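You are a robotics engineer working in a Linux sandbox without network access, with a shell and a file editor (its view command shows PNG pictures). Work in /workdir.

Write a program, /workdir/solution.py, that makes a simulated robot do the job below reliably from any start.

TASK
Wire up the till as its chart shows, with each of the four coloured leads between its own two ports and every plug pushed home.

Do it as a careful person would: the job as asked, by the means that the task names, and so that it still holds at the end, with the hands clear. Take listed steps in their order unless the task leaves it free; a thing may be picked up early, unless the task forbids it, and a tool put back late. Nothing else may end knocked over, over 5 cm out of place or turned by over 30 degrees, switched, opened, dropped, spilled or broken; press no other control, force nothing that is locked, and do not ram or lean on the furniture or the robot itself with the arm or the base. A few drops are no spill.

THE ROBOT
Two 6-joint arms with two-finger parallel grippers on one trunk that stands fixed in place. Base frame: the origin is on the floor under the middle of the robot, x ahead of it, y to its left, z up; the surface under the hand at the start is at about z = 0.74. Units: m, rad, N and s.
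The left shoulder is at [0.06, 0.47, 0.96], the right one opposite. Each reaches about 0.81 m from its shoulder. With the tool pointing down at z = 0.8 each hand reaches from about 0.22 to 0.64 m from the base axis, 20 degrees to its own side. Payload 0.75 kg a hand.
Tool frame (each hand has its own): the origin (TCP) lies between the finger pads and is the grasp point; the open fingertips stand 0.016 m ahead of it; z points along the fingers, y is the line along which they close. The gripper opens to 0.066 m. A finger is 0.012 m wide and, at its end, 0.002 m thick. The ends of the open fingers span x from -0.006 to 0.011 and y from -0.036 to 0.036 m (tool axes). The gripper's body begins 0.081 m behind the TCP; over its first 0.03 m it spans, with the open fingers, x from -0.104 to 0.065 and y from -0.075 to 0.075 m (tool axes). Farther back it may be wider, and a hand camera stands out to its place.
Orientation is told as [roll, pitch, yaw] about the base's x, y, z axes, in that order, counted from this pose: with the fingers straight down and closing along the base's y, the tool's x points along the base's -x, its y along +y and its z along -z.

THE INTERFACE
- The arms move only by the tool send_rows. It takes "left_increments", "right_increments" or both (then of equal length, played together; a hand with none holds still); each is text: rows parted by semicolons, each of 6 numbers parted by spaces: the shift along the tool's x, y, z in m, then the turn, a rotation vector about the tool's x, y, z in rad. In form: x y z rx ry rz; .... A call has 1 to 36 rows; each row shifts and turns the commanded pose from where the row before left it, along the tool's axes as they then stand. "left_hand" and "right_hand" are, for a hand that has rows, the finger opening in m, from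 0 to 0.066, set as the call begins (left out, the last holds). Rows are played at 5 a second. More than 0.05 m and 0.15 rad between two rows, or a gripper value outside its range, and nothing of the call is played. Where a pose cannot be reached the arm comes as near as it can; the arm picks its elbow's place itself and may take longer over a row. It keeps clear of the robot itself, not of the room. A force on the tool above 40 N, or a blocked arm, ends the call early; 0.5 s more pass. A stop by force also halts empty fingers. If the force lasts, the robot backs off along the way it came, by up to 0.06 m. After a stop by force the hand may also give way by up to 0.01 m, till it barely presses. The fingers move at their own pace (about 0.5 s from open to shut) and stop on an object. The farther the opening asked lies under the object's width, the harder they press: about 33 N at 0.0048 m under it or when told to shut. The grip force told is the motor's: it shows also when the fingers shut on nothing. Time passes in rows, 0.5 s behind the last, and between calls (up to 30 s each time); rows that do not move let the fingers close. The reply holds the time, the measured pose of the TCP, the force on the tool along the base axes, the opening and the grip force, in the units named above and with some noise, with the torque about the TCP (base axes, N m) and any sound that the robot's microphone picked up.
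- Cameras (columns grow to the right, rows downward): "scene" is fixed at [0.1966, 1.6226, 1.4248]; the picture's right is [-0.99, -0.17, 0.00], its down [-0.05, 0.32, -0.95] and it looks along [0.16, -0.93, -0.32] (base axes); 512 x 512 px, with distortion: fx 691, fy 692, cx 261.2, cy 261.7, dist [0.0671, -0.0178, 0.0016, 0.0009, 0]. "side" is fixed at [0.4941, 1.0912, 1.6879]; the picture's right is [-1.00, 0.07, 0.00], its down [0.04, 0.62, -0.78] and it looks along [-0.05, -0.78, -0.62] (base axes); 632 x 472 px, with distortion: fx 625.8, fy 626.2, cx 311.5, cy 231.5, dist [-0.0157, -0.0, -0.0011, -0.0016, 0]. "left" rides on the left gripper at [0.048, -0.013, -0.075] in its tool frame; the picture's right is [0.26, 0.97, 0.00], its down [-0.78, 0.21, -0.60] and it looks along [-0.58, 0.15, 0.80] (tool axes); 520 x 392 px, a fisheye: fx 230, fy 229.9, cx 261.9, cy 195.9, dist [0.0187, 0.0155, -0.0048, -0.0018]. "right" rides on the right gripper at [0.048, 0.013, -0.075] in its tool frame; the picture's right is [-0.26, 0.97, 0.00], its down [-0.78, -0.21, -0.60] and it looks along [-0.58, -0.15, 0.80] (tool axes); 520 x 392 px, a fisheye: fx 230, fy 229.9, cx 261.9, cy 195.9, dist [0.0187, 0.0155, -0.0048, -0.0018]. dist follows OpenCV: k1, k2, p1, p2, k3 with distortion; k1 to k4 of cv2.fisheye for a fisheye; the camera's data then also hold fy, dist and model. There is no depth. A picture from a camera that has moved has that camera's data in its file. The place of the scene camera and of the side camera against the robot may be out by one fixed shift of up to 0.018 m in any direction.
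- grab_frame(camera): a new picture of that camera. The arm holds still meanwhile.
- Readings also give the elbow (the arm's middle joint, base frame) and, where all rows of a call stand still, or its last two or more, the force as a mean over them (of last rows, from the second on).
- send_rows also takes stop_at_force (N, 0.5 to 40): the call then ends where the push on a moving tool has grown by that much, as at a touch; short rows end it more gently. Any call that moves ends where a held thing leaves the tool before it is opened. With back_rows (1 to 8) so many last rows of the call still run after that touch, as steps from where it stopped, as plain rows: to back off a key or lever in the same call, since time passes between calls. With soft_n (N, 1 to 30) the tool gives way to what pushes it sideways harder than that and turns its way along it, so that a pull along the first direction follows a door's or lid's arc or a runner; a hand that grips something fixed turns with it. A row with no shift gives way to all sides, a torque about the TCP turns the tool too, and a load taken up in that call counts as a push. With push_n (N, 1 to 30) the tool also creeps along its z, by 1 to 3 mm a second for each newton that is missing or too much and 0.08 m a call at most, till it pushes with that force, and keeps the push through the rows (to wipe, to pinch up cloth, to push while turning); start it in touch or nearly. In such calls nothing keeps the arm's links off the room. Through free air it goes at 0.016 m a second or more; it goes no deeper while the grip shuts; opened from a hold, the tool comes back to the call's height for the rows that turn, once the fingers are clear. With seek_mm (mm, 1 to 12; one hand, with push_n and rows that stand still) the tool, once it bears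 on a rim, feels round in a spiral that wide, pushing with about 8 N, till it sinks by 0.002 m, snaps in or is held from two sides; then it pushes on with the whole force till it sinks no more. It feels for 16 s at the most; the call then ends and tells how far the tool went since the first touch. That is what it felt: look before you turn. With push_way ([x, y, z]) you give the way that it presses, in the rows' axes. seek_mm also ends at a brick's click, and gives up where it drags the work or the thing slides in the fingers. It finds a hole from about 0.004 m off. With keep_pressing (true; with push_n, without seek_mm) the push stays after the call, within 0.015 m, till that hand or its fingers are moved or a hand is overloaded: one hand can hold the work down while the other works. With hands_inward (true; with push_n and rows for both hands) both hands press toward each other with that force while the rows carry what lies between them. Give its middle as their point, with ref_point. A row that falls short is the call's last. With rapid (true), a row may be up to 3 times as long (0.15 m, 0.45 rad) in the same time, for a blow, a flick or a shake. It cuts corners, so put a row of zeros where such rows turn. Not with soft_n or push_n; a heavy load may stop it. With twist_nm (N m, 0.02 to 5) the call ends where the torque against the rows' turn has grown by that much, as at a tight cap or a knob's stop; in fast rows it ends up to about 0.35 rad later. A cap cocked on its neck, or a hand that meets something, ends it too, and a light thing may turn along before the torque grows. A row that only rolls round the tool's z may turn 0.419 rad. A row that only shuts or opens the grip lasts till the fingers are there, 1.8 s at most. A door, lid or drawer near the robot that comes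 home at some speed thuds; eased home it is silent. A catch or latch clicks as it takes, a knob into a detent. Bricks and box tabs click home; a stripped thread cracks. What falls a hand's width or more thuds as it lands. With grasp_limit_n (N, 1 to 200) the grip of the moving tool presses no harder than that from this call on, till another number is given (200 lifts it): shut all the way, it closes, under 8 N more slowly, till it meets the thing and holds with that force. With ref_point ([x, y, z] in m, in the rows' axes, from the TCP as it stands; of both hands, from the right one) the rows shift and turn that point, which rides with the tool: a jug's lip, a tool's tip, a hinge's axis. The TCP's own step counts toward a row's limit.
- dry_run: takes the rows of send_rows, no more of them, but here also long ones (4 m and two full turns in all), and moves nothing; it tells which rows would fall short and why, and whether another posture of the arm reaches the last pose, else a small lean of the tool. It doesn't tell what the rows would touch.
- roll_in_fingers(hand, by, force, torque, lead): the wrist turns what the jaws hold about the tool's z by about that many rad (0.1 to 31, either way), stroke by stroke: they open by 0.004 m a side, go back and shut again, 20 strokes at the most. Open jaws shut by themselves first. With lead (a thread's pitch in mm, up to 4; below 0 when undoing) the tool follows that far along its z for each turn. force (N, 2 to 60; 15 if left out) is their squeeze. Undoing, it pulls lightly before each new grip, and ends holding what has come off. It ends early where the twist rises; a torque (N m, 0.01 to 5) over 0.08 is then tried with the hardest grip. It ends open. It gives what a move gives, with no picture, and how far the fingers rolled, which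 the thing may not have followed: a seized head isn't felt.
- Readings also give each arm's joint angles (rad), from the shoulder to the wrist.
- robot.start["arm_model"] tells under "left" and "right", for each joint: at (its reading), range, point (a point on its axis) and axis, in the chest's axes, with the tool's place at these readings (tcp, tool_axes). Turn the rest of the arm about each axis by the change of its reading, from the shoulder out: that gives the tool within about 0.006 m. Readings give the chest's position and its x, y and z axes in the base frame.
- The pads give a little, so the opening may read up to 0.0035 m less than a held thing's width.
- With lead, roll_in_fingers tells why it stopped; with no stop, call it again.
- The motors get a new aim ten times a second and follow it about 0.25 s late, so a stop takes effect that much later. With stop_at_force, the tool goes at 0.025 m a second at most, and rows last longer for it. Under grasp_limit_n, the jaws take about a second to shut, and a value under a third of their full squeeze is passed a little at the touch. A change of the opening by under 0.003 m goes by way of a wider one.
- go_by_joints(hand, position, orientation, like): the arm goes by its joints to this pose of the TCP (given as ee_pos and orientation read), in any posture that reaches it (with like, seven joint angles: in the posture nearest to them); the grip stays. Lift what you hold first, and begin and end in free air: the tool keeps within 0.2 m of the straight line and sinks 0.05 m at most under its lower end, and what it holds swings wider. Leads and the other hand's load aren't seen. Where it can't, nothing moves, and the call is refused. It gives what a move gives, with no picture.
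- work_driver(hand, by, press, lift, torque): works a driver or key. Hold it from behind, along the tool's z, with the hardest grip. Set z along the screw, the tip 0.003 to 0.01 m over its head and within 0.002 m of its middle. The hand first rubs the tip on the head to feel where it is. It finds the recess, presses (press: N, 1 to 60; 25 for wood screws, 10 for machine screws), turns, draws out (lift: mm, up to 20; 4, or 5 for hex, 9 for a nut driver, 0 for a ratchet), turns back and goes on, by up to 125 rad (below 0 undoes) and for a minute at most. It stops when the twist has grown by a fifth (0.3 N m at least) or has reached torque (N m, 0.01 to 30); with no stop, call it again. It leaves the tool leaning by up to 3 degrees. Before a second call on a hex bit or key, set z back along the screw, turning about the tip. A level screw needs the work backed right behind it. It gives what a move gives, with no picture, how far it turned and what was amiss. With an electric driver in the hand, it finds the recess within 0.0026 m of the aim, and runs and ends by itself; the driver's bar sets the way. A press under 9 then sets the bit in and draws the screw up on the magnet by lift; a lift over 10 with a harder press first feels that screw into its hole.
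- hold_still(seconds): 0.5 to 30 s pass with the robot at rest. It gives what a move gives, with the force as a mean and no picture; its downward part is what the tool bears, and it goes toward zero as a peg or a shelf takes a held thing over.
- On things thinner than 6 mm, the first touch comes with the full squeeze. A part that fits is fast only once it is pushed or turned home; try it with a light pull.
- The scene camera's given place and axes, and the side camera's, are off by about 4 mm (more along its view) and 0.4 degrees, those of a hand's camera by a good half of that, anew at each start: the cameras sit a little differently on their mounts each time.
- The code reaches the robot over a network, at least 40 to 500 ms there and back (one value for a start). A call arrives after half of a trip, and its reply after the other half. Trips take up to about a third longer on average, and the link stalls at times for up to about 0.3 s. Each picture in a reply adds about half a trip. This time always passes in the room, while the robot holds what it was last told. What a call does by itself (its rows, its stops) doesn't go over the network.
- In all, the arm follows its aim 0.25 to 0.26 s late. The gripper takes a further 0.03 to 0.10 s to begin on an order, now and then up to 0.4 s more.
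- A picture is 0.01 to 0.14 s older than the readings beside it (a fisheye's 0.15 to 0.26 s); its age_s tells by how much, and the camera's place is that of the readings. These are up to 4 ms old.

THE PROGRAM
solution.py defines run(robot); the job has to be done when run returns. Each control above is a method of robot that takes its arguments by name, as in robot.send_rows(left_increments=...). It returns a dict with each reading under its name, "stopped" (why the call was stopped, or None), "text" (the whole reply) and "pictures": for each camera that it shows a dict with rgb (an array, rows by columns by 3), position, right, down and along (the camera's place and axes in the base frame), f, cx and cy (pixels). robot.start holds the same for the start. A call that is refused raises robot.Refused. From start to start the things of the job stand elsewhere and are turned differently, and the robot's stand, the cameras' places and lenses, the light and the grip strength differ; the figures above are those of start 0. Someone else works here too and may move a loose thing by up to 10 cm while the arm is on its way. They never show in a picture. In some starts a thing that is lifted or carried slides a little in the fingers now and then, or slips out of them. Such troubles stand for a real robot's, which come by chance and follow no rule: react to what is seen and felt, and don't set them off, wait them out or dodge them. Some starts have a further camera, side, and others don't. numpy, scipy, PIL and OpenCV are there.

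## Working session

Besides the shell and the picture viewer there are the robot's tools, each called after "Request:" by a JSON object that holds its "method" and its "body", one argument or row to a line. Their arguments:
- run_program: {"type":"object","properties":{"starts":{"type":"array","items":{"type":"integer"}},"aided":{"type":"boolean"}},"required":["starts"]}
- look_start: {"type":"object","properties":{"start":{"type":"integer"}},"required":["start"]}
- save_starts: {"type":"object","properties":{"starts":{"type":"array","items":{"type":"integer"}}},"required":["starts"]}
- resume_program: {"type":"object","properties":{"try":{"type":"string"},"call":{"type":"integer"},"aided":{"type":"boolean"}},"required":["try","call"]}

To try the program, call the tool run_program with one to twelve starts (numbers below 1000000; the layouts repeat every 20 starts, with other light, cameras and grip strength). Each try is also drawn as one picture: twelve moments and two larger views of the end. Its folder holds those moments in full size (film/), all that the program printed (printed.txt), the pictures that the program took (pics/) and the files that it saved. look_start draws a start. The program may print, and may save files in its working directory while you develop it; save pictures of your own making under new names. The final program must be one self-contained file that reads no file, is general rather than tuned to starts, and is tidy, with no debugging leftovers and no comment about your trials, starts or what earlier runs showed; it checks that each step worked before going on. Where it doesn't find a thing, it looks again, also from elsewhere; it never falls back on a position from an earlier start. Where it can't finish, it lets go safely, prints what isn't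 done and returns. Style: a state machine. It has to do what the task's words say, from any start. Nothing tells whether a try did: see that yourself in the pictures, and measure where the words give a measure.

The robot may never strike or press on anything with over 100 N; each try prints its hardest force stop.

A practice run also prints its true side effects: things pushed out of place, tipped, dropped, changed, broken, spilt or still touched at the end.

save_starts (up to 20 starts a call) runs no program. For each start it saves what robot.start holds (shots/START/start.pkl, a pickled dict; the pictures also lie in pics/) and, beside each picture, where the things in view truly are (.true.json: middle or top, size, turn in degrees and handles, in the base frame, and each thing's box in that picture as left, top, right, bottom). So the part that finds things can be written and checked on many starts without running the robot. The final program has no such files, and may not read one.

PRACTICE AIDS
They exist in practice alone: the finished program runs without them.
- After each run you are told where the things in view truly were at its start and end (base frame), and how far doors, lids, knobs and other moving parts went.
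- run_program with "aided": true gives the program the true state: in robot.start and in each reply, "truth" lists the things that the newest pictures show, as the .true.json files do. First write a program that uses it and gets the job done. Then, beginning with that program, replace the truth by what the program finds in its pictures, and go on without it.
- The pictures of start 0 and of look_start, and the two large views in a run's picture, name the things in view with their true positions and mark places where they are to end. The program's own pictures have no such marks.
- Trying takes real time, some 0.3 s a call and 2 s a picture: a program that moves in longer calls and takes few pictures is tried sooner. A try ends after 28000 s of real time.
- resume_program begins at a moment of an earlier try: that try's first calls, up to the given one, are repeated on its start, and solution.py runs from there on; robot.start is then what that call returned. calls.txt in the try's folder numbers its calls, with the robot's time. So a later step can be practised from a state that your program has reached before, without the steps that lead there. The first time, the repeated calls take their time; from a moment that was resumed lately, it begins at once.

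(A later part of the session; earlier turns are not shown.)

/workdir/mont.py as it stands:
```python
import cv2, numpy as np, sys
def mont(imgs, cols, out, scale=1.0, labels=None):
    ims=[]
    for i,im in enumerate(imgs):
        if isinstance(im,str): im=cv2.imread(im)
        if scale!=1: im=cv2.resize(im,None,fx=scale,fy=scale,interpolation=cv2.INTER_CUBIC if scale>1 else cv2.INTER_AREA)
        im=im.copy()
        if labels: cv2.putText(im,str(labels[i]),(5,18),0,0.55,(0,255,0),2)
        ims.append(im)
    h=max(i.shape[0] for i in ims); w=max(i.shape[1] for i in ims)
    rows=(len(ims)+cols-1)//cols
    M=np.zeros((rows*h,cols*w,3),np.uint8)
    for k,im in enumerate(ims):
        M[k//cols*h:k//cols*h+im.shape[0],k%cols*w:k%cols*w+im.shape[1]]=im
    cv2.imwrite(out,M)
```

View /workdir/v/a.png

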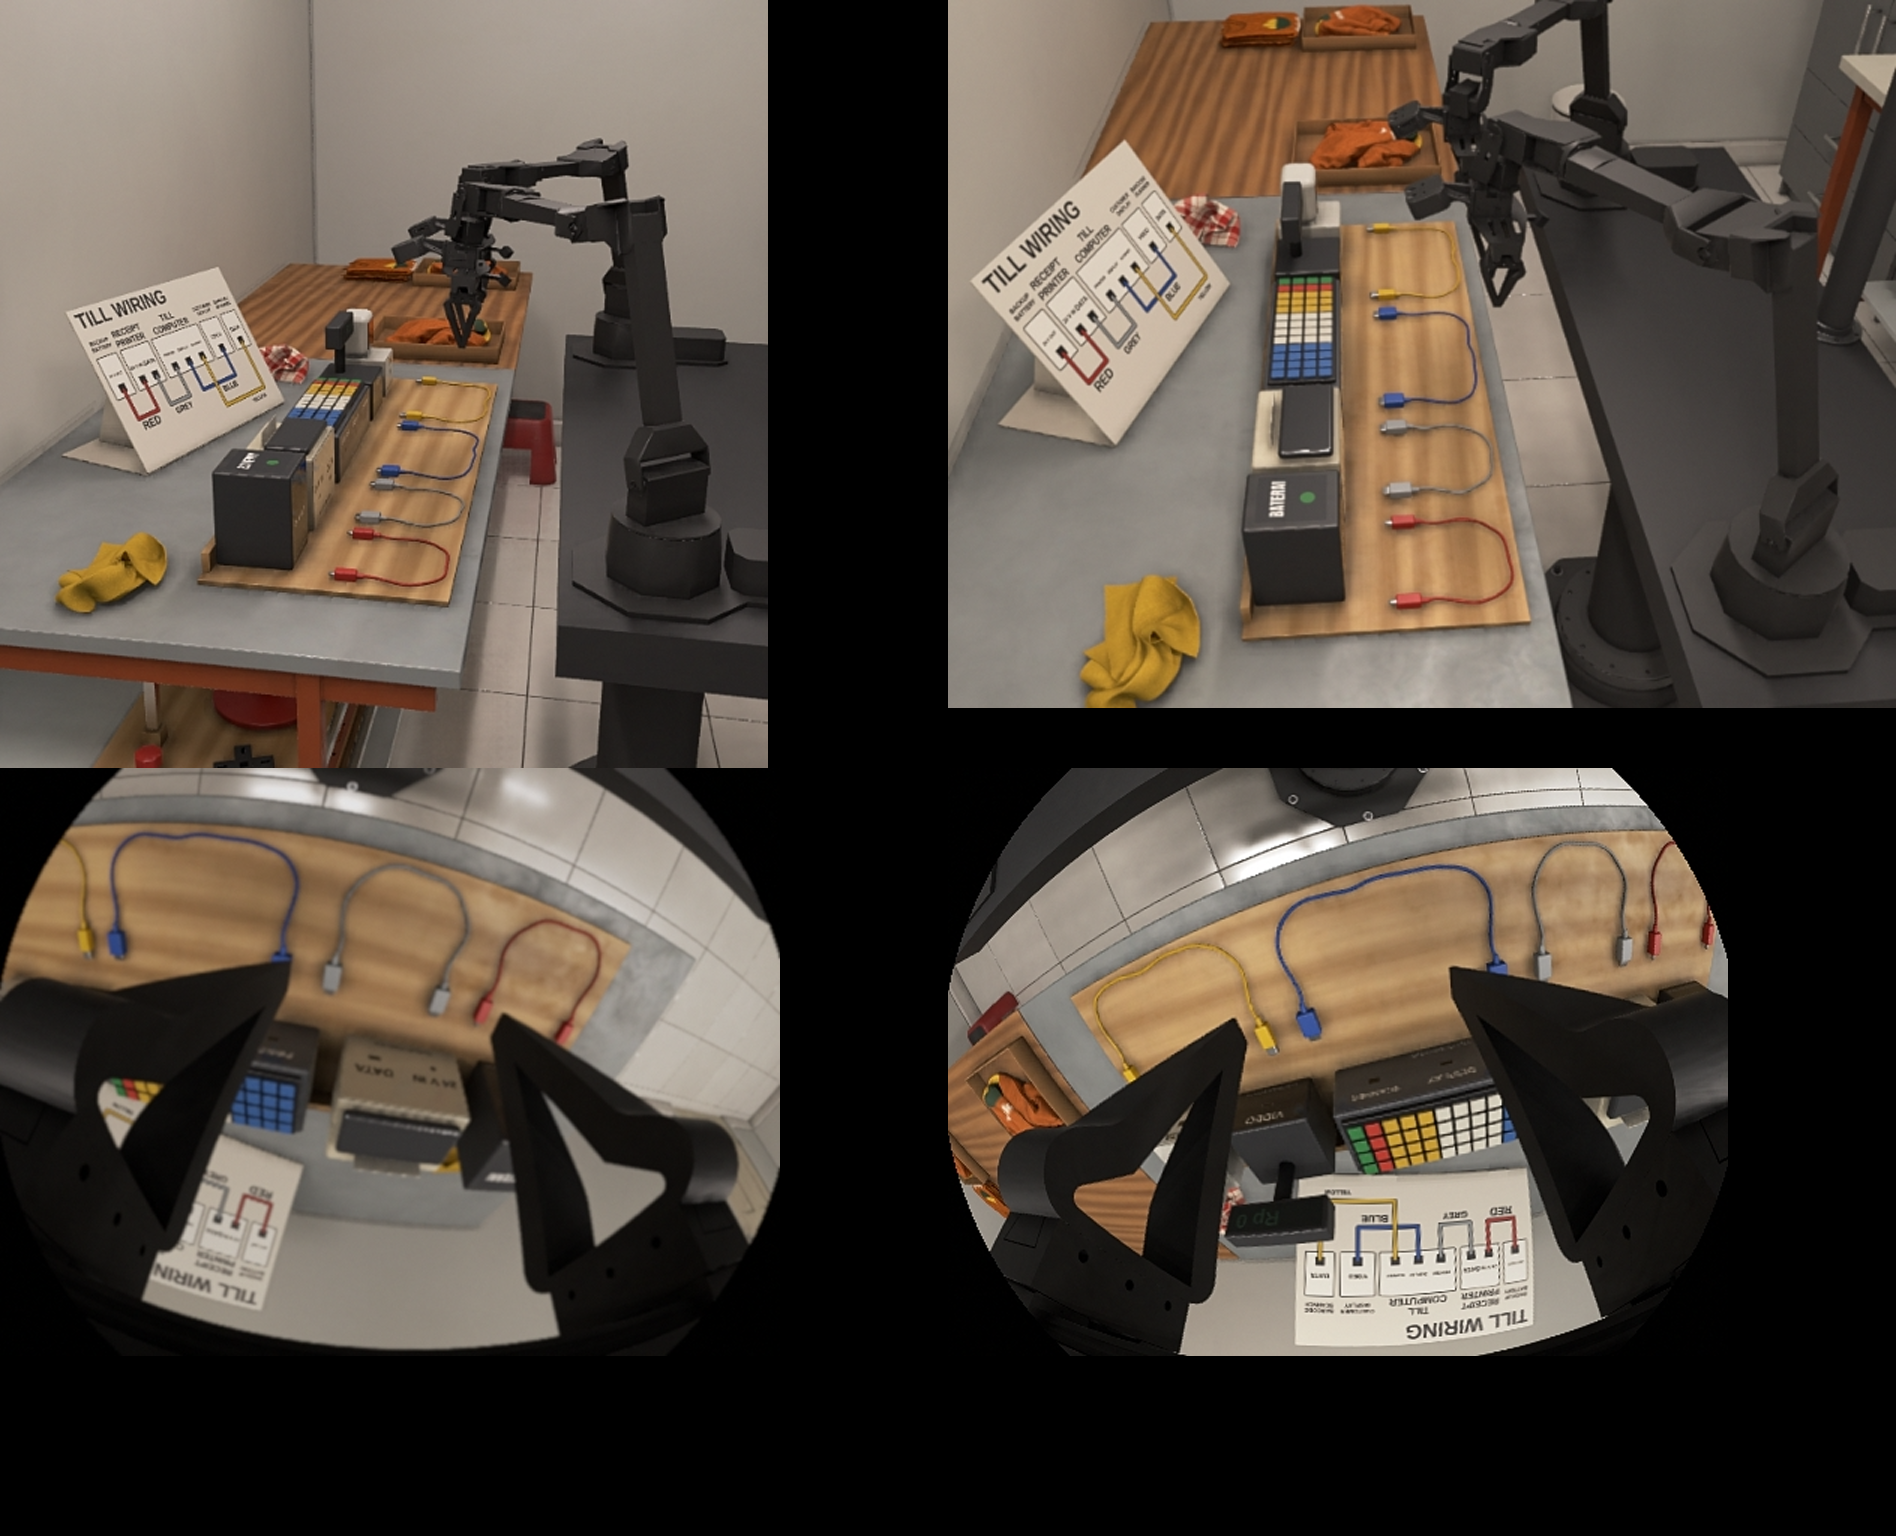

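View /workdir/v/b.png

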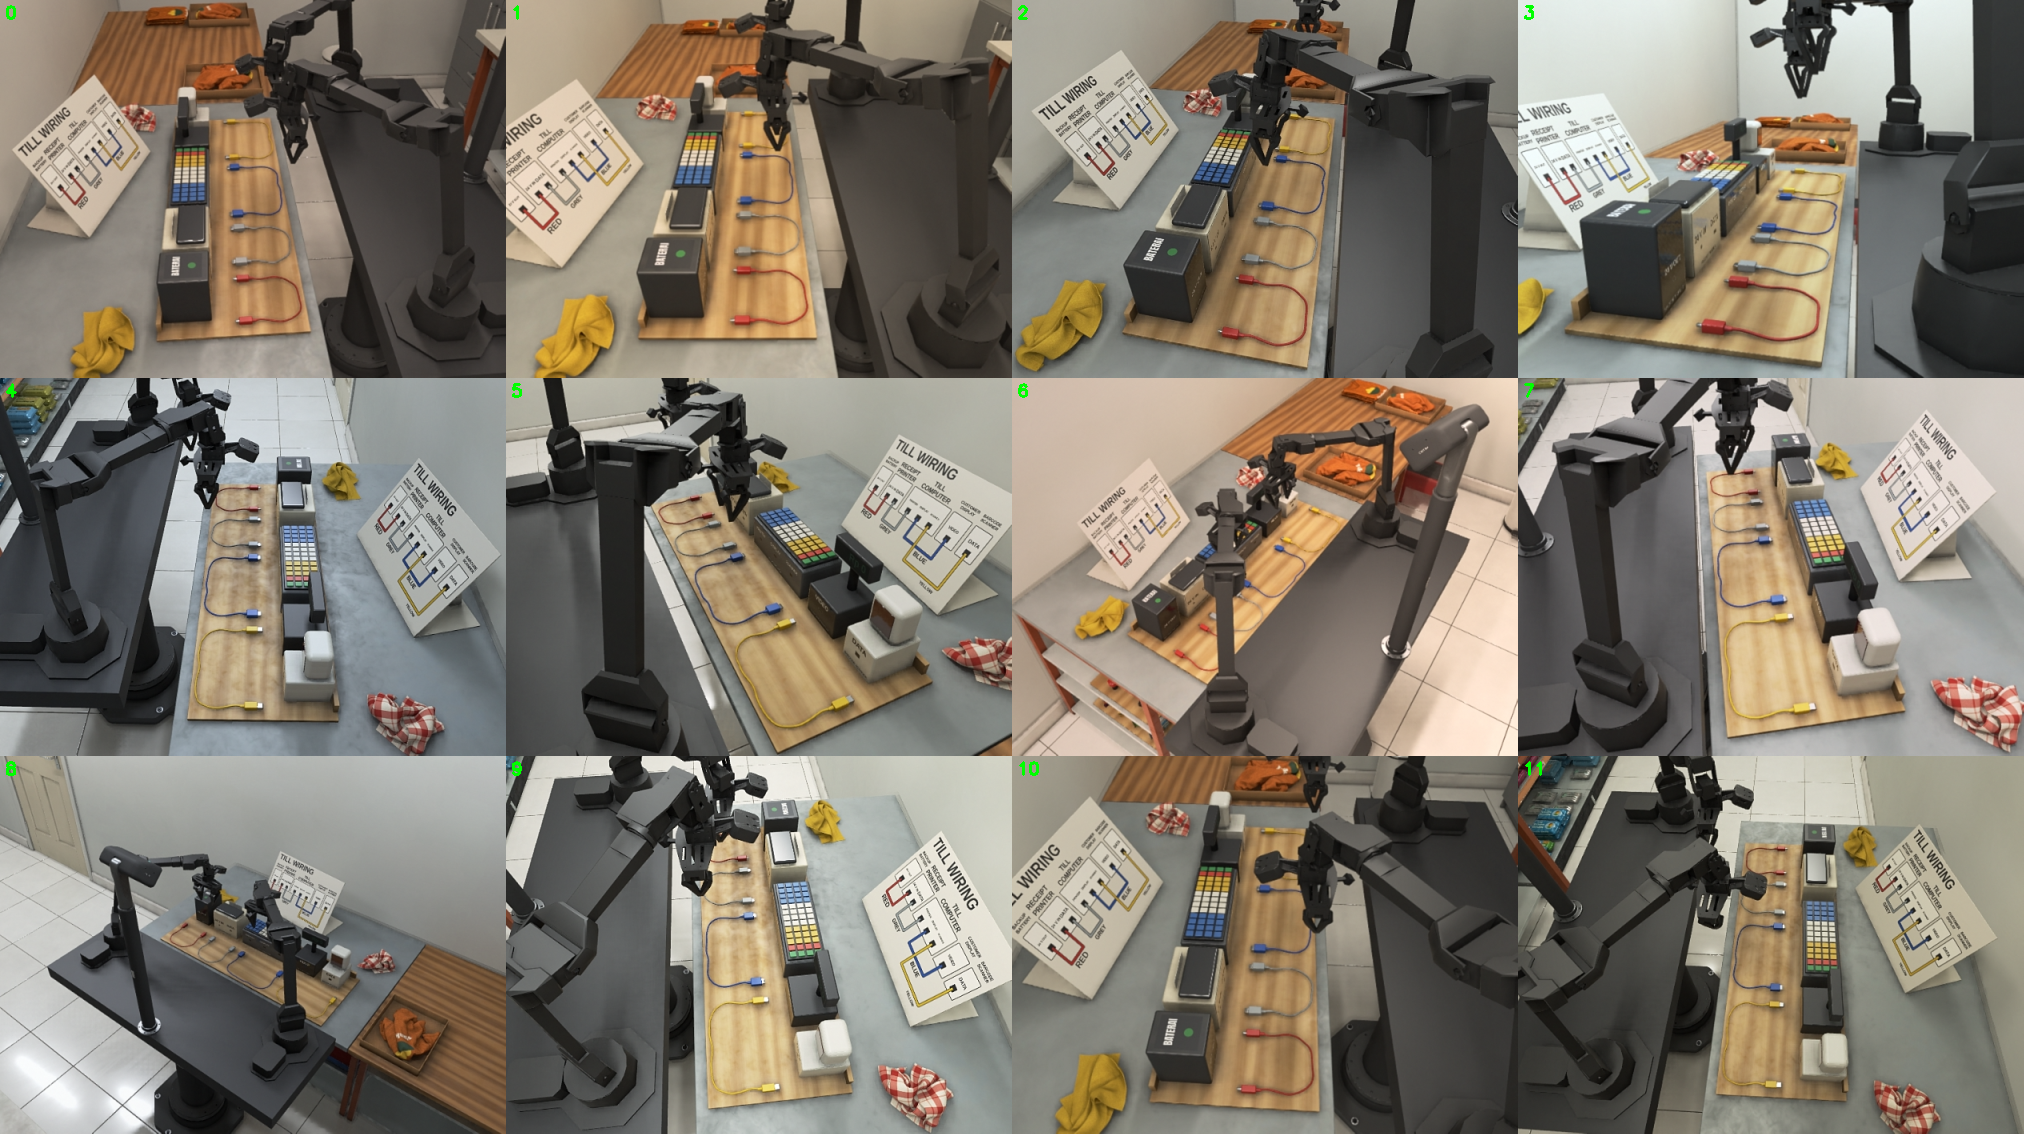

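View /workdir/v/c.png

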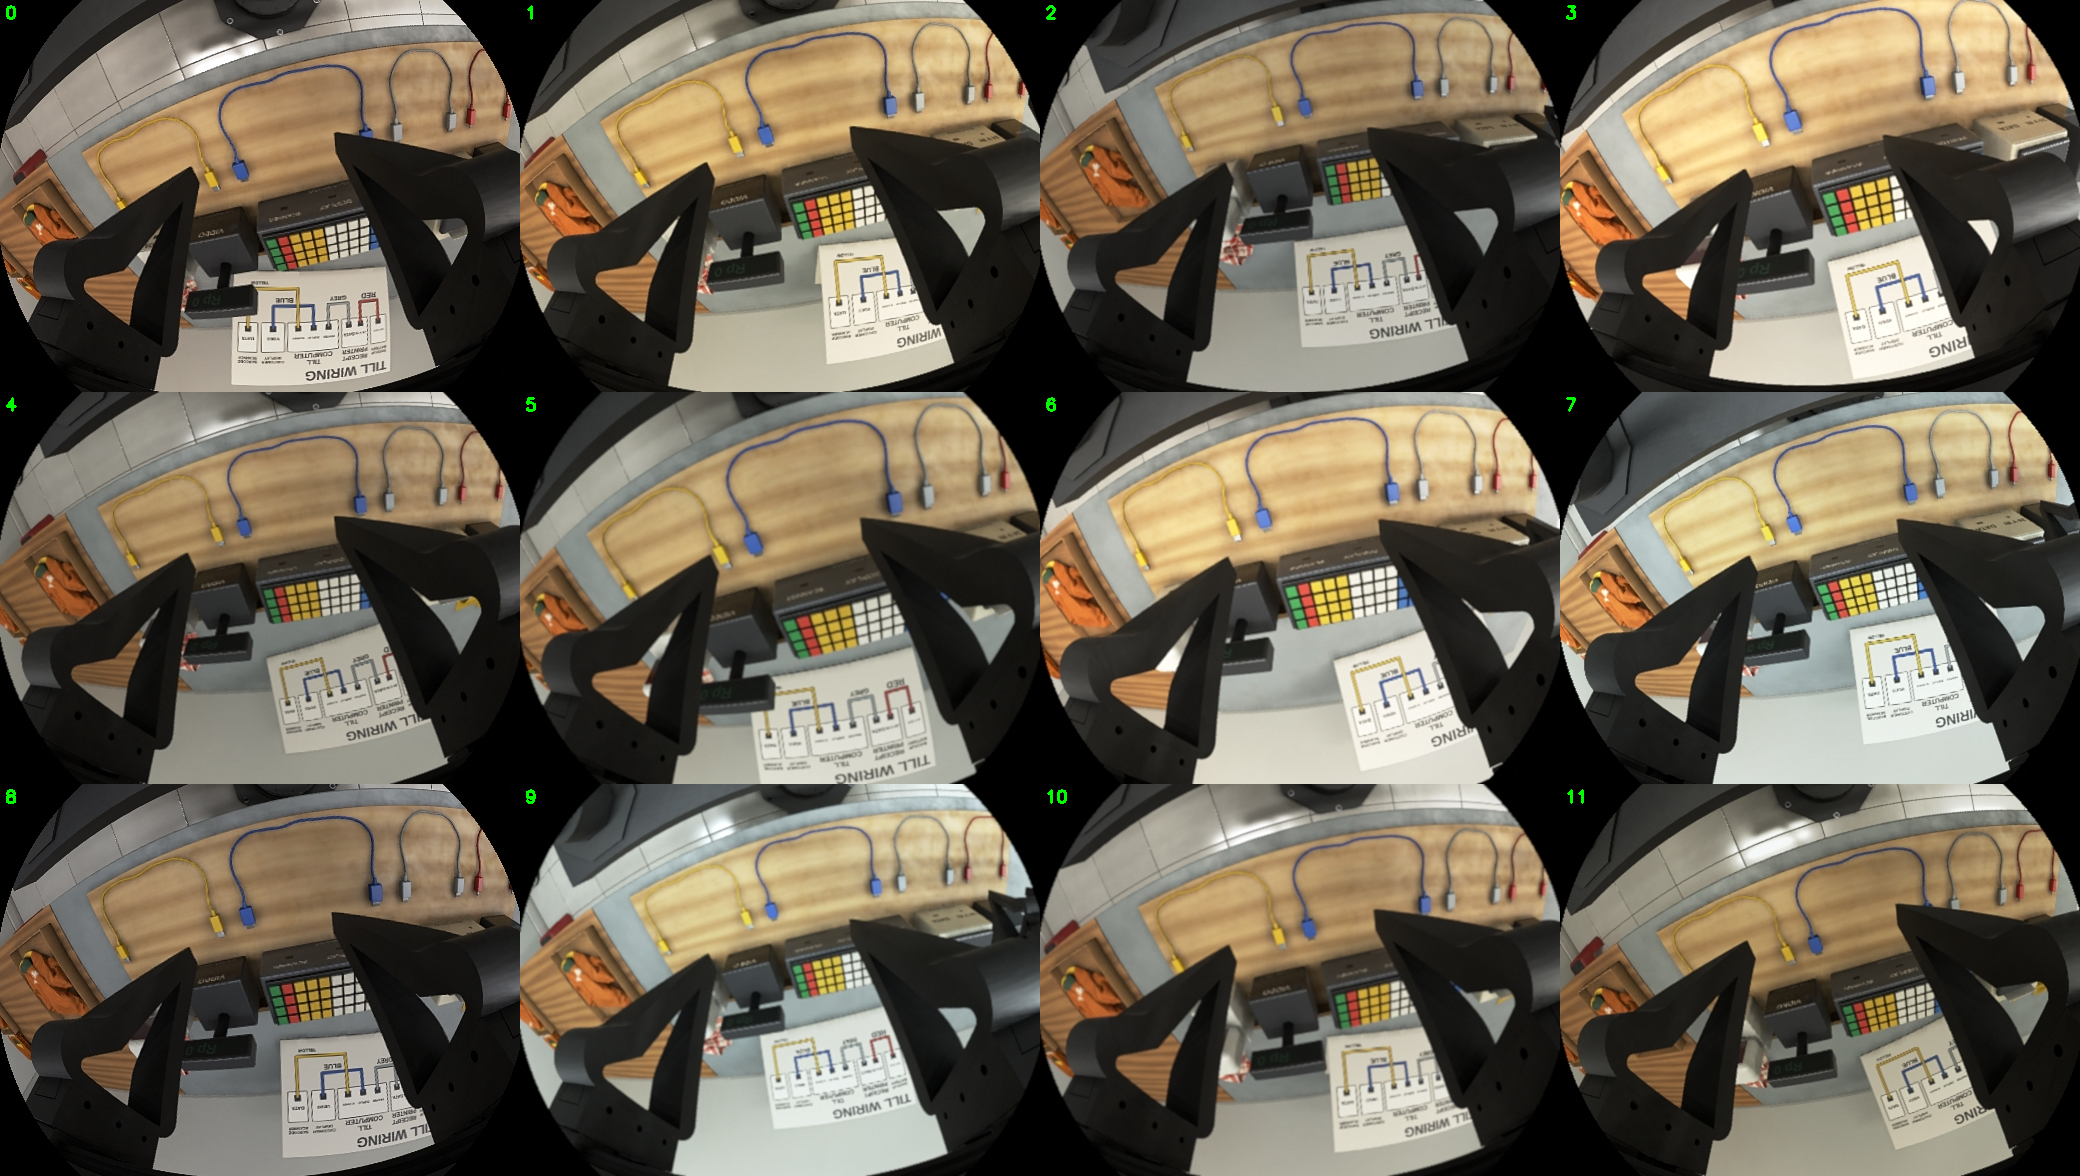

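```bash
cd /workdir; cat > lib0.py <<'E'
import numpy as np, pickle, time, os
from scipy.spatial.transform import Rotation as Rot
R0=np.diag([-1.,1,-1])
def rpy(r): return Rot.from_euler('xyz',r).as_matrix()@R0
def torpy(R): return Rot.from_matrix(R@R0).as_euler('xyz')
class B:
    def __init__(s,robot):
        s.r=robot; s.last=robot.start; s.log=[]
        s.cmd={h:(np.array(robot.start[h+'_ee_pos'],float),rpy(robot.start[h+'_orientation'])) for h in('left','right')}
    def pose(s,h): return np.array(s.last[h+'_ee_pos'],float),rpy(s.last[h+'_orientation'])
    def rec(s,kind,rep,**kw):
        if 'left_ee_pos' in rep: s.last=rep
        s.log.append((kind,kw,rep,dict(s.cmd))); return rep
    def rows(s,p0,Ra,p1,Rb,step=0.03,rs=0.1,n=None):
        rv=Rot.from_matrix(Ra.T@Rb).as_rotvec()
        if n is None: n=max(1,int(np.ceil(max(np.linalg.norm(p1-p0)/step,np.linalg.norm(rv)/rs))))
        out=[];R=Ra
        for i in range(n):
            out.append(np.r_[R.T@(p1-p0)/n,rv/n]); R=R@Rot.from_rotvec(rv/n).as_matrix()
        return out
    def txt(s,rows): return '; '.join(' '.join('%.6f'%v for v in r) for r in rows)
    def go(s,h,p,R,step=0.03,still=0,frm=None,**kw):
        p=np.array(p,float); p0,Ra=s.cmd[h] if frm is None else frm
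        rows=s.rows(p0,Ra,p,R,step)+[np.zeros(6)]*still
        for i in range(0,len(rows),36):
            rep=s.r.send_rows(**{h+'_increments':s.txt(rows[i:i+36])},**kw)
        s.cmd[h]=(p,R); s.rec('go',rep,h=h,**kw)
        q,Q=s.pose(h)
        print('go',h,p.round(4),'t',rep['time_s'],'err mm',((q-p)*1000).round(1),'deg',np.degrees(Rot.from_matrix(Q@R.T).as_rotvec()).round(2),'F',rep[h+'_wrist_force'],'op',rep[h+'_opening'],rep['stopped'])
        return rep
    def pic(s,cam,tag=''):
        return s.rec('pic',s.r.grab_frame(camera=cam),cam=cam,tag=tag)
    def save(s): pickle.dump(s.log,open('log.pkl','wb'))
E
cat > e1.py <<'E'
def run(robot):
    b=B(robot); print(os.getcwd(), os.listdir('.'), os.path.exists('/workdir/lib0.py'), dir(robot))
    T={t['name']:t for t in robot.start['truth']}
    bx,by,_=T['till kit board']['centre']; fx=bx+0.048
    R=rpy([0,-np.radians(35),0])
    rep=b.go('right',[fx-0.15,by-0.25,0.95],R); print(rep['text'],rep.keys(),rep['pictures'].keys())
    rep=b.go('left',[fx-0.15,by+0.375,0.95],R)
    for y in [0.375,0.26,0.19,0.07]:
        b.go('left',[fx-0.07,by+y,0.82],R); rep=b.pic('left')
    print(rep['text'],rep.keys())
    b.pic('side')
    b.go('left',[fx-0.15,by+0.3,0.95],R)
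    for y in [-0.37,-0.235,-0.1,-0.015]:
        b.go('right',[fx-0.07,by+y,0.82],R); b.pic('right')
    b.save()
E
cat lib0.py e1.py > solution.py
python3 -c "
from mont import *
mont(['shots/%d/pics/000_scene.png'%c for c in range(20)],5,'v/b.png',0.7,list(range(20)))
"
```

```text
(no output)
```

Request:
{"method": "run_program", "body": {
  "starts": [0],
  "aided": true
}}

```text
start 0: the program ran to its end; ended at 21 s after 20 calls; force stops 0; side effects: none; picture: runs/002_start0/film.png
truly, at the start (base frame, m): red lead middle [0.368, 0.33, 0.752]; red plug middle [0.457, 0.392, 0.756], turned -90.0 degrees; red plug middle [0.457, 0.268, 0.756], turned -90.0 degrees; grey lead middle [0.368, 0.15, 0.752]; grey plug middle [0.456, 0.212, 0.756], turned -90.0 degrees; grey plug middle [0.456, 0.088, 0.756], turned -90.0 degrees; blue lead middle [0.358, -0.08, 0.752]; blue plug middle [0.456, 0.03, 0.756], turned -90.0 degrees; blue plug middle [0.456, -0.19, 0.756], turned -90.0 degrees; yellow lead middle [0.358, -0.355, 0.752]; yellow plug middle [0.458, -0.245, 0.756], turned -90.0 degrees; yellow plug middle [0.458, -0.465, 0.756], turned -90.0 degrees; till kit board middle [0.484, -0.035, 0.759], turned -90.0 degrees; receipt printer middle [0.587, 0.19, 0.819], turned -90.0 degrees; till computer middle [0.587, -0.05, 0.798], turned -90.0 degrees; customer display middle [0.587, -0.27, 0.842], turned -90.0 degrees
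truly, at the end (base frame, m): red lead middle [0.368, 0.33, 0.752]; red plug middle [0.457, 0.392, 0.756], turned -90.0 degrees; red plug middle [0.457, 0.268, 0.756], turned -90.0 degrees; grey lead middle [0.368, 0.15, 0.752]; grey plug middle [0.456, 0.212, 0.756], turned -90.0 degrees; grey plug middle [0.456, 0.088, 0.756], turned -90.0 degrees; blue lead middle [0.358, -0.08, 0.752]; blue plug middle [0.456, 0.03, 0.756], turned -90.0 degrees; blue plug middle [0.456, -0.19, 0.756], turned -90.0 degrees; yellow lead middle [0.358, -0.355, 0.752]; yellow plug middle [0.458, -0.245, 0.756], turned -90.0 degrees; yellow plug middle [0.458, -0.465, 0.756], turned -90.0 degrees; till kit board middle [0.484, -0.035, 0.759], turned -90.0 degrees; till computer middle [0.587, -0.05, 0.798], turned -90.0 degrees; customer display middle [0.587, -0.27, 0.842], turned -90.0 degrees; receipt printer middle [0.587, 0.19, 0.819], turned -90.0 degrees
.11] F [5.0, 4.9, -0.7] op 0.066 None
time_s: 2.2
left_ee_pos: [0.3326, 0.1219, 1.024]
left_orientation: [0.01, 0.007, 0.0]
left_wrist_force: [-0.5, 0.5, -0.6]
left_moment: [-0.11, -0.11, -0.02]
left_opening: 0.066
left_grip_force: 0.0
left_joint angles: [0.906, 0.297, 0.0, 1.293, 0.0, 1.564, 0.906]
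left_elbow: [0.1476, 0.3564, 1.2296]
right_ee_pos: [0.3817, -0.2823, 0.9453]
right_orientation: [0.0, -0.595, -0.002]
right_wrist_force: [5.0, 4.9, -0.7]
right_moment: [-0.07, 0.03, -0.09]
right_opening: 0.066
right_grip_force: 0.0
right_joint angles: [0.73, -0.115, 0.0, 2.227, -0.644, 0.672, 1.171]
right_elbow: [0.0781, -0.4524, 1.2647]
right joints allow a turn about the tool's z of: [1.745, -4.189]
chest position: [-0.0001, 0.0001, 0.9601]
chest axes: [[1.0, 0.0, 0.0], [0.0, 1.0, 0.0], [0.0, 0.0, 1.0]] dict_keys(['stopped', 'text', 'time_s', 'left_ee_pos', 'left_orientation', 'left_wrist_force', 'left_moment', 'left_opening', 'left_grip_force', 'left_joint angles', 'left_elbow', 'right_ee_pos', 'right_orientation', 'right_wrist_force', 'right_moment', 'right_opening', 'right_grip_force', 'right_joint angles', 'right_elbow', "right joints allow a turn about the tool's z of", 'chest position', 'chest axes', 'truth', 'pictures']) dict_keys([])
go left [0.382 0.34  0.95 ] t 4.5 err mm [ 0.2 -2.9 -2.5] deg [-0.33  0.79  0.06] F [6.2, -4.5, 0.4] op 0.066 None
go left [0.462 0.34  0.82 ] t 6.3 err mm [-3.2 -1.9  2.6] deg [-0.56 -0.01  0.18] F [-5.7, 1.5, 3.0] op 0.066 None
go left [0.462 0.225 0.82 ] t 7.9 err mm [-0.5  0.7  3.4] deg [-0.56 -0.07  0.01] F [-4.8, 5.5, 1.7] op 0.066 None
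go left [0.462 0.155 0.82 ] t 9.3 err mm [-0.1  1.2  3.6] deg [-0.47 -0.12 -0.04] F [-5.4, 6.1, 1.5] op 0.066 None
go left [0.462 0.035 0.82 ] t 10.9 err mm [0.2 1.3 3.3] deg [-0.14 -0.18  0.02] F [-6.0, 9.4, 2.2] op 0.066 None
taken dict_keys(['stopped', 'text', 'taken', 'truth', 'pictures'])
go left [0.382 0.265 0.95 ] t 13.9 err mm [ 1.2 -4.5 -3.7] deg [-0.14  0.11 -0.33] F [4.6, -5.3, -1.5] op 0.066 None
go right [ 0.462 -0.405  0.82 ] t 15.9 err mm [-2.7  4.1  2. ] deg [ 1.13  0.09 -0.59] F [-6.0, -0.4, 1.9] op 0.066 None
go right [ 0.462 -0.27   0.82 ] t 17.7 err mm [-1.3  0.1  2.8] deg [ 0.8  -0.07 -0.13] F [-4.3, -4.7, 2.6] op 0.066 None
go right [ 0.462 -0.135  0.82 ] t 19.5 err mm [ 0.1 -1.4  4. ] deg [ 0.56 -0.12 -0.12] F [-5.0, -7.3, 2.5] op 0.066 None
go right [ 0.462 -0.05   0.82 ] t 20.9 err mm [ 0.  -1.3  3.7] deg [ 0.42 -0.12 -0.1 ] F [-5.2, -8.1, 2.0] op 0.066 None
```

View /workdir/v/b.png

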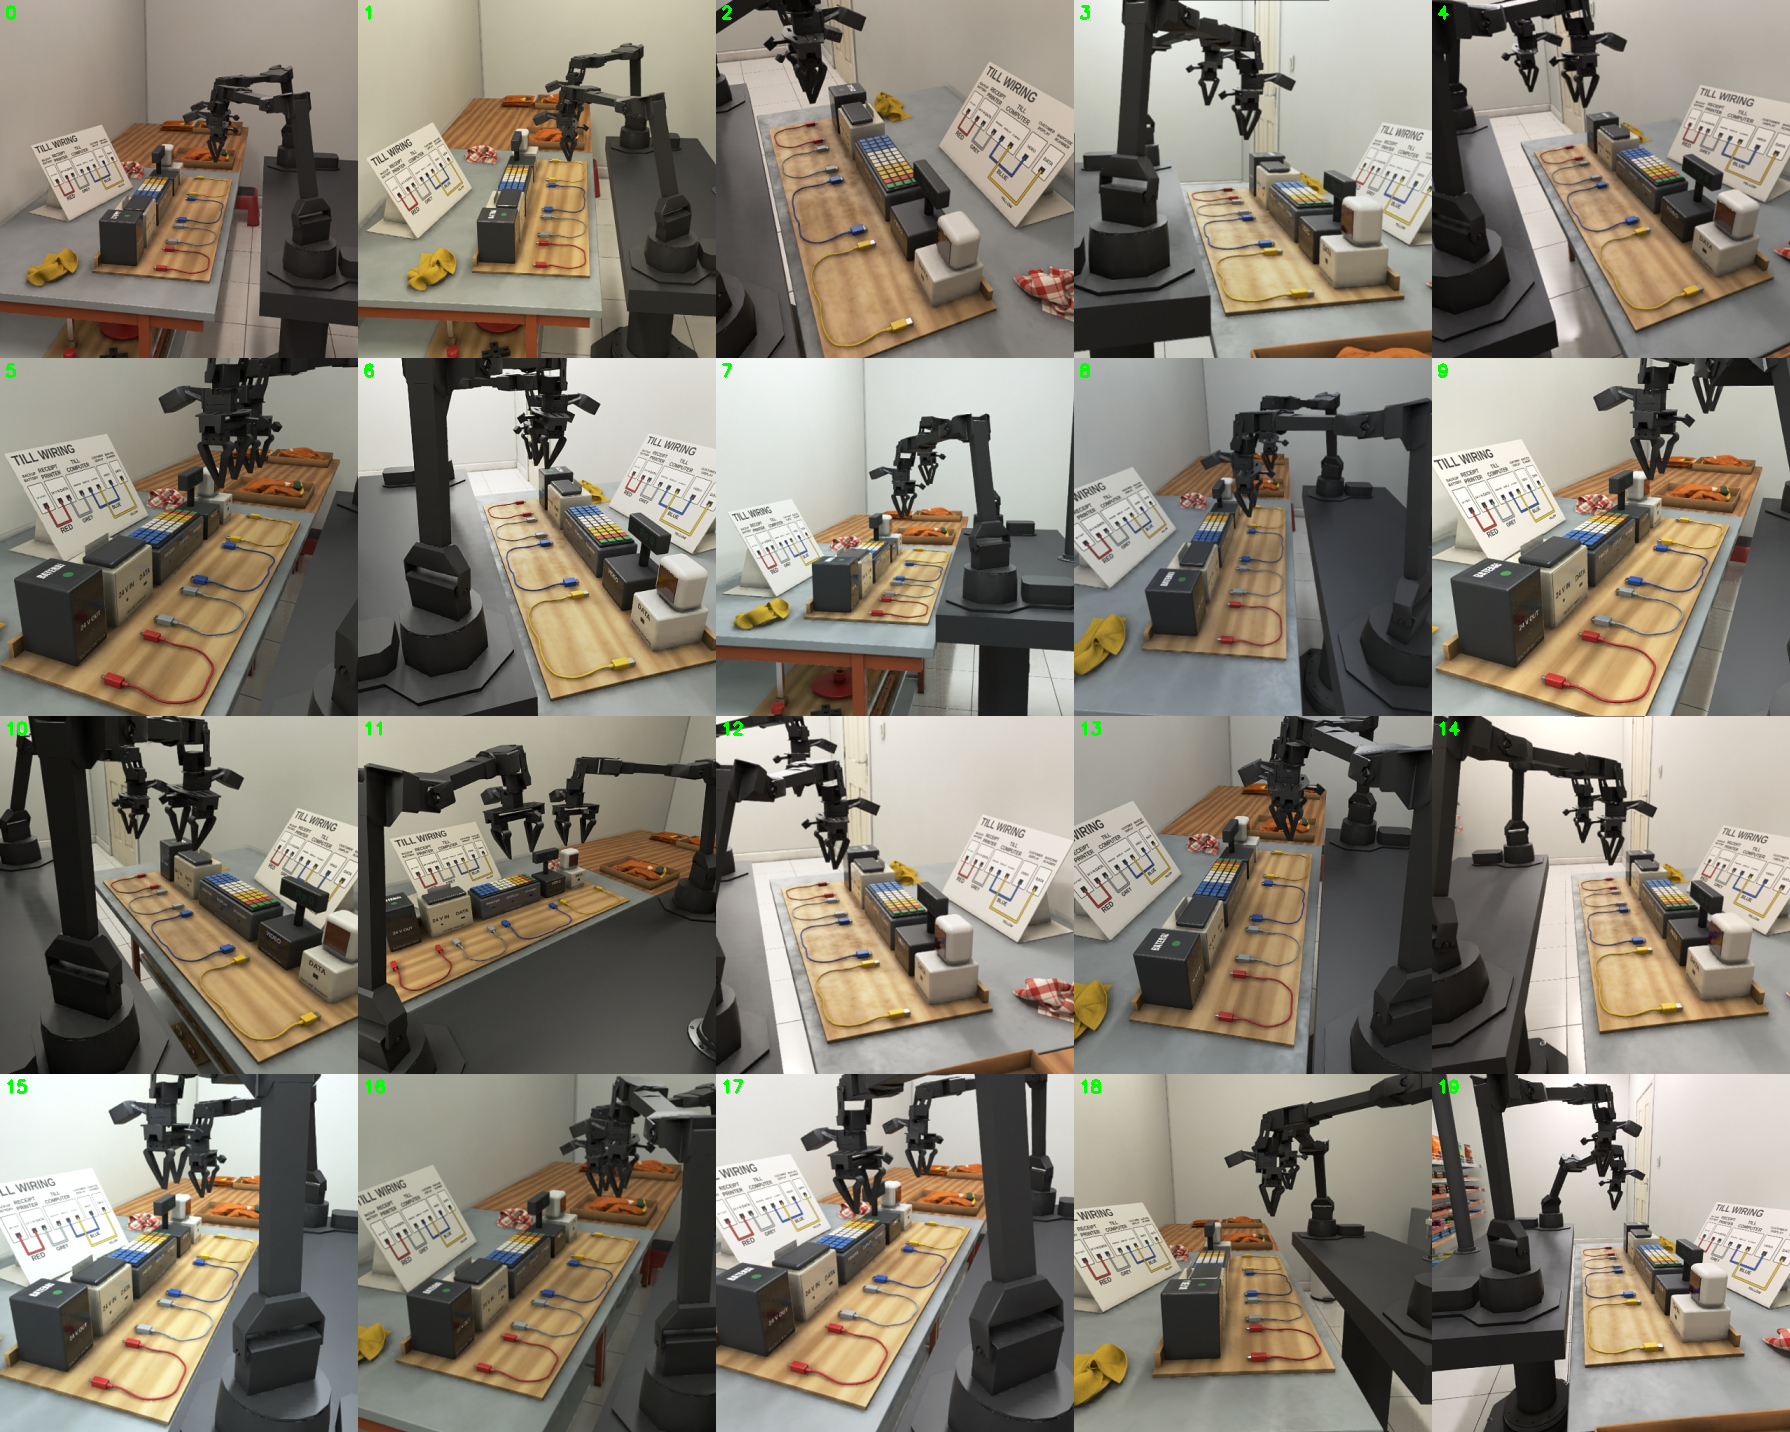

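```bash
cd /workdir; ls runs/002_start0 runs/002_start0/pics; head -3 runs/002_start0/printed.txt; cat runs/002_start0/calls.txt | cut -c1-150 | head -8; python3 -c "
from mont import *
import glob
fs=[f for f in sorted(glob.glob('runs/002_start0/pics/*.png')) if ('left' in f or 'right' in f) and '000_' not in f]
print(fs)
mont([cv2.imread(f)[::-1,::-1][60:,40:480] for f in fs],4,'v/a.png',1.1)
"
```

```text
runs/002_start0:
calls.txt
film
film.png
log.pkl
pics
printed.txt
solution.py

runs/002_start0/pics:
000_left.json
000_left.png
000_right.json
000_right.png
000_scene.json
000_scene.png
000_side.json
000_side.png
005_left.json
005_left.png
007_left.json
007_left.png
009_left.json
009_left.png
011_left.json
011_left.png
012_side.json
012_side.png
016_right.json
016_right.png
018_right.json
018_right.png
021_right.json
021_right.png
023_right.json
023_right.png
/workdir/runs/002_start0 ['.link', 'solution.py', 'printed.txt', 'pics'] True ['Refused', '__class__', '__delattr__', '__dict__', '__dir__', '__doc__', '__eq__', '__firstlineno__', '__format__', '__ge__', '__getattr__', '__getattribute__', '__getstate__', '__gt__', '__hash__', '__init__', '__init_subclass__', '__le__', '__lt__', '__module__', '__ne__', '__new__', '__reduce__', '__reduce_ex__', '__repr__', '__setattr__', '__sizeof__', '__static_attributes__', '__str__', '__subclasshook__', '__weakref__', '_answer', '_n', 'start']
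go right [ 0.382 -0.285  0.95 ] t 2.2 err mm [-0.3  2.7 -4.7] deg [ 0.    0.91 -0.11] F [5.0, 4.9, -0.7] op 0.066 None
time_s: 2.2
1 2.2 s send_rows
2 4.5 s send_rows
3 6.3 s send_rows
4 6.4 s grab_frame
5 7.9 s send_rows
6 8.0 s grab_frame
7 9.3 s send_rows
8 9.4 s grab_frame
['runs/002_start0/pics/005_left.png', 'runs/002_start0/pics/007_left.png', 'runs/002_start0/pics/009_left.png', 'runs/002_start0/pics/011_left.png', 'runs/002_start0/pics/016_right.png', 'runs/002_start0/pics/018_right.png', 'runs/002_start0/pics/021_right.png', 'runs/002_start0/pics/023_right.png']
```

View /workdir/v/a.png

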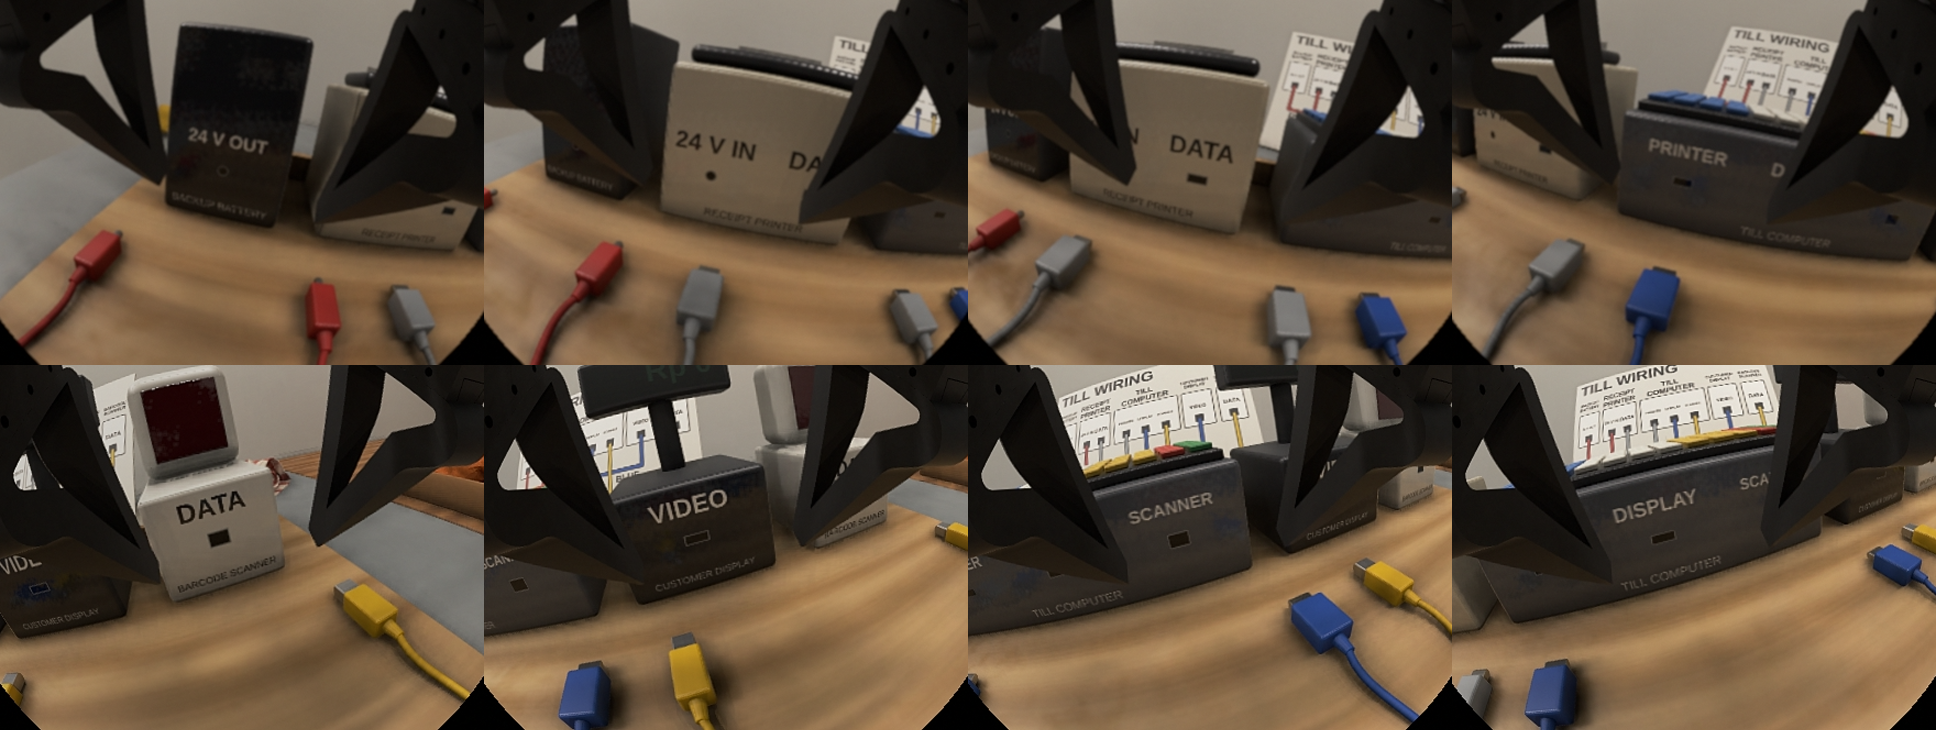

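```bash
cd /workdir; cat > e2.py <<'E'
def run(robot):
    b=B(robot)
    T={t['name']:t for t in robot.start['truth']}
    bx,by,_=T['till kit board']['centre']; fx=bx+0.048
    h='right' if bx>0.47 else 'left'; o='left' if h=='right' else 'right'; sg=1 if h=='left' else -1
    R=rpy([0,-np.radians(35),0])
    b.go(o,[0.36,-sg*0.45,1.05],R)
    ys=[0.375,0.26,0.19,0.07,-0.015] if h=='left' else [-0.37,-0.235,-0.1,-0.015,0.07]
    b.go(h,[fx-0.14,by+ys[0],0.95],R)
    for y in ys:
        for dx,dy,z,p,yaw in [(0.13,0,0.86,35,0),(0.07,0.0,0.80,35,0),(0.04,0,0.79,42,0),(0.04,0,0.815,48,0),(0.06,0.02,0.80,42,-20),(0.06,-0.02,0.80,42,20),(0.09,0,0.80,40,0)]:
            b.go(h,[fx-dx,by+y+dy,z],rpy([0,-np.radians(p),np.radians(yaw)]),still=2); b.pic(h,tag=(y,fx,by))
    b.save()
E
cat lib0.py e2.py > solution.py
```

```text
(no output)
```

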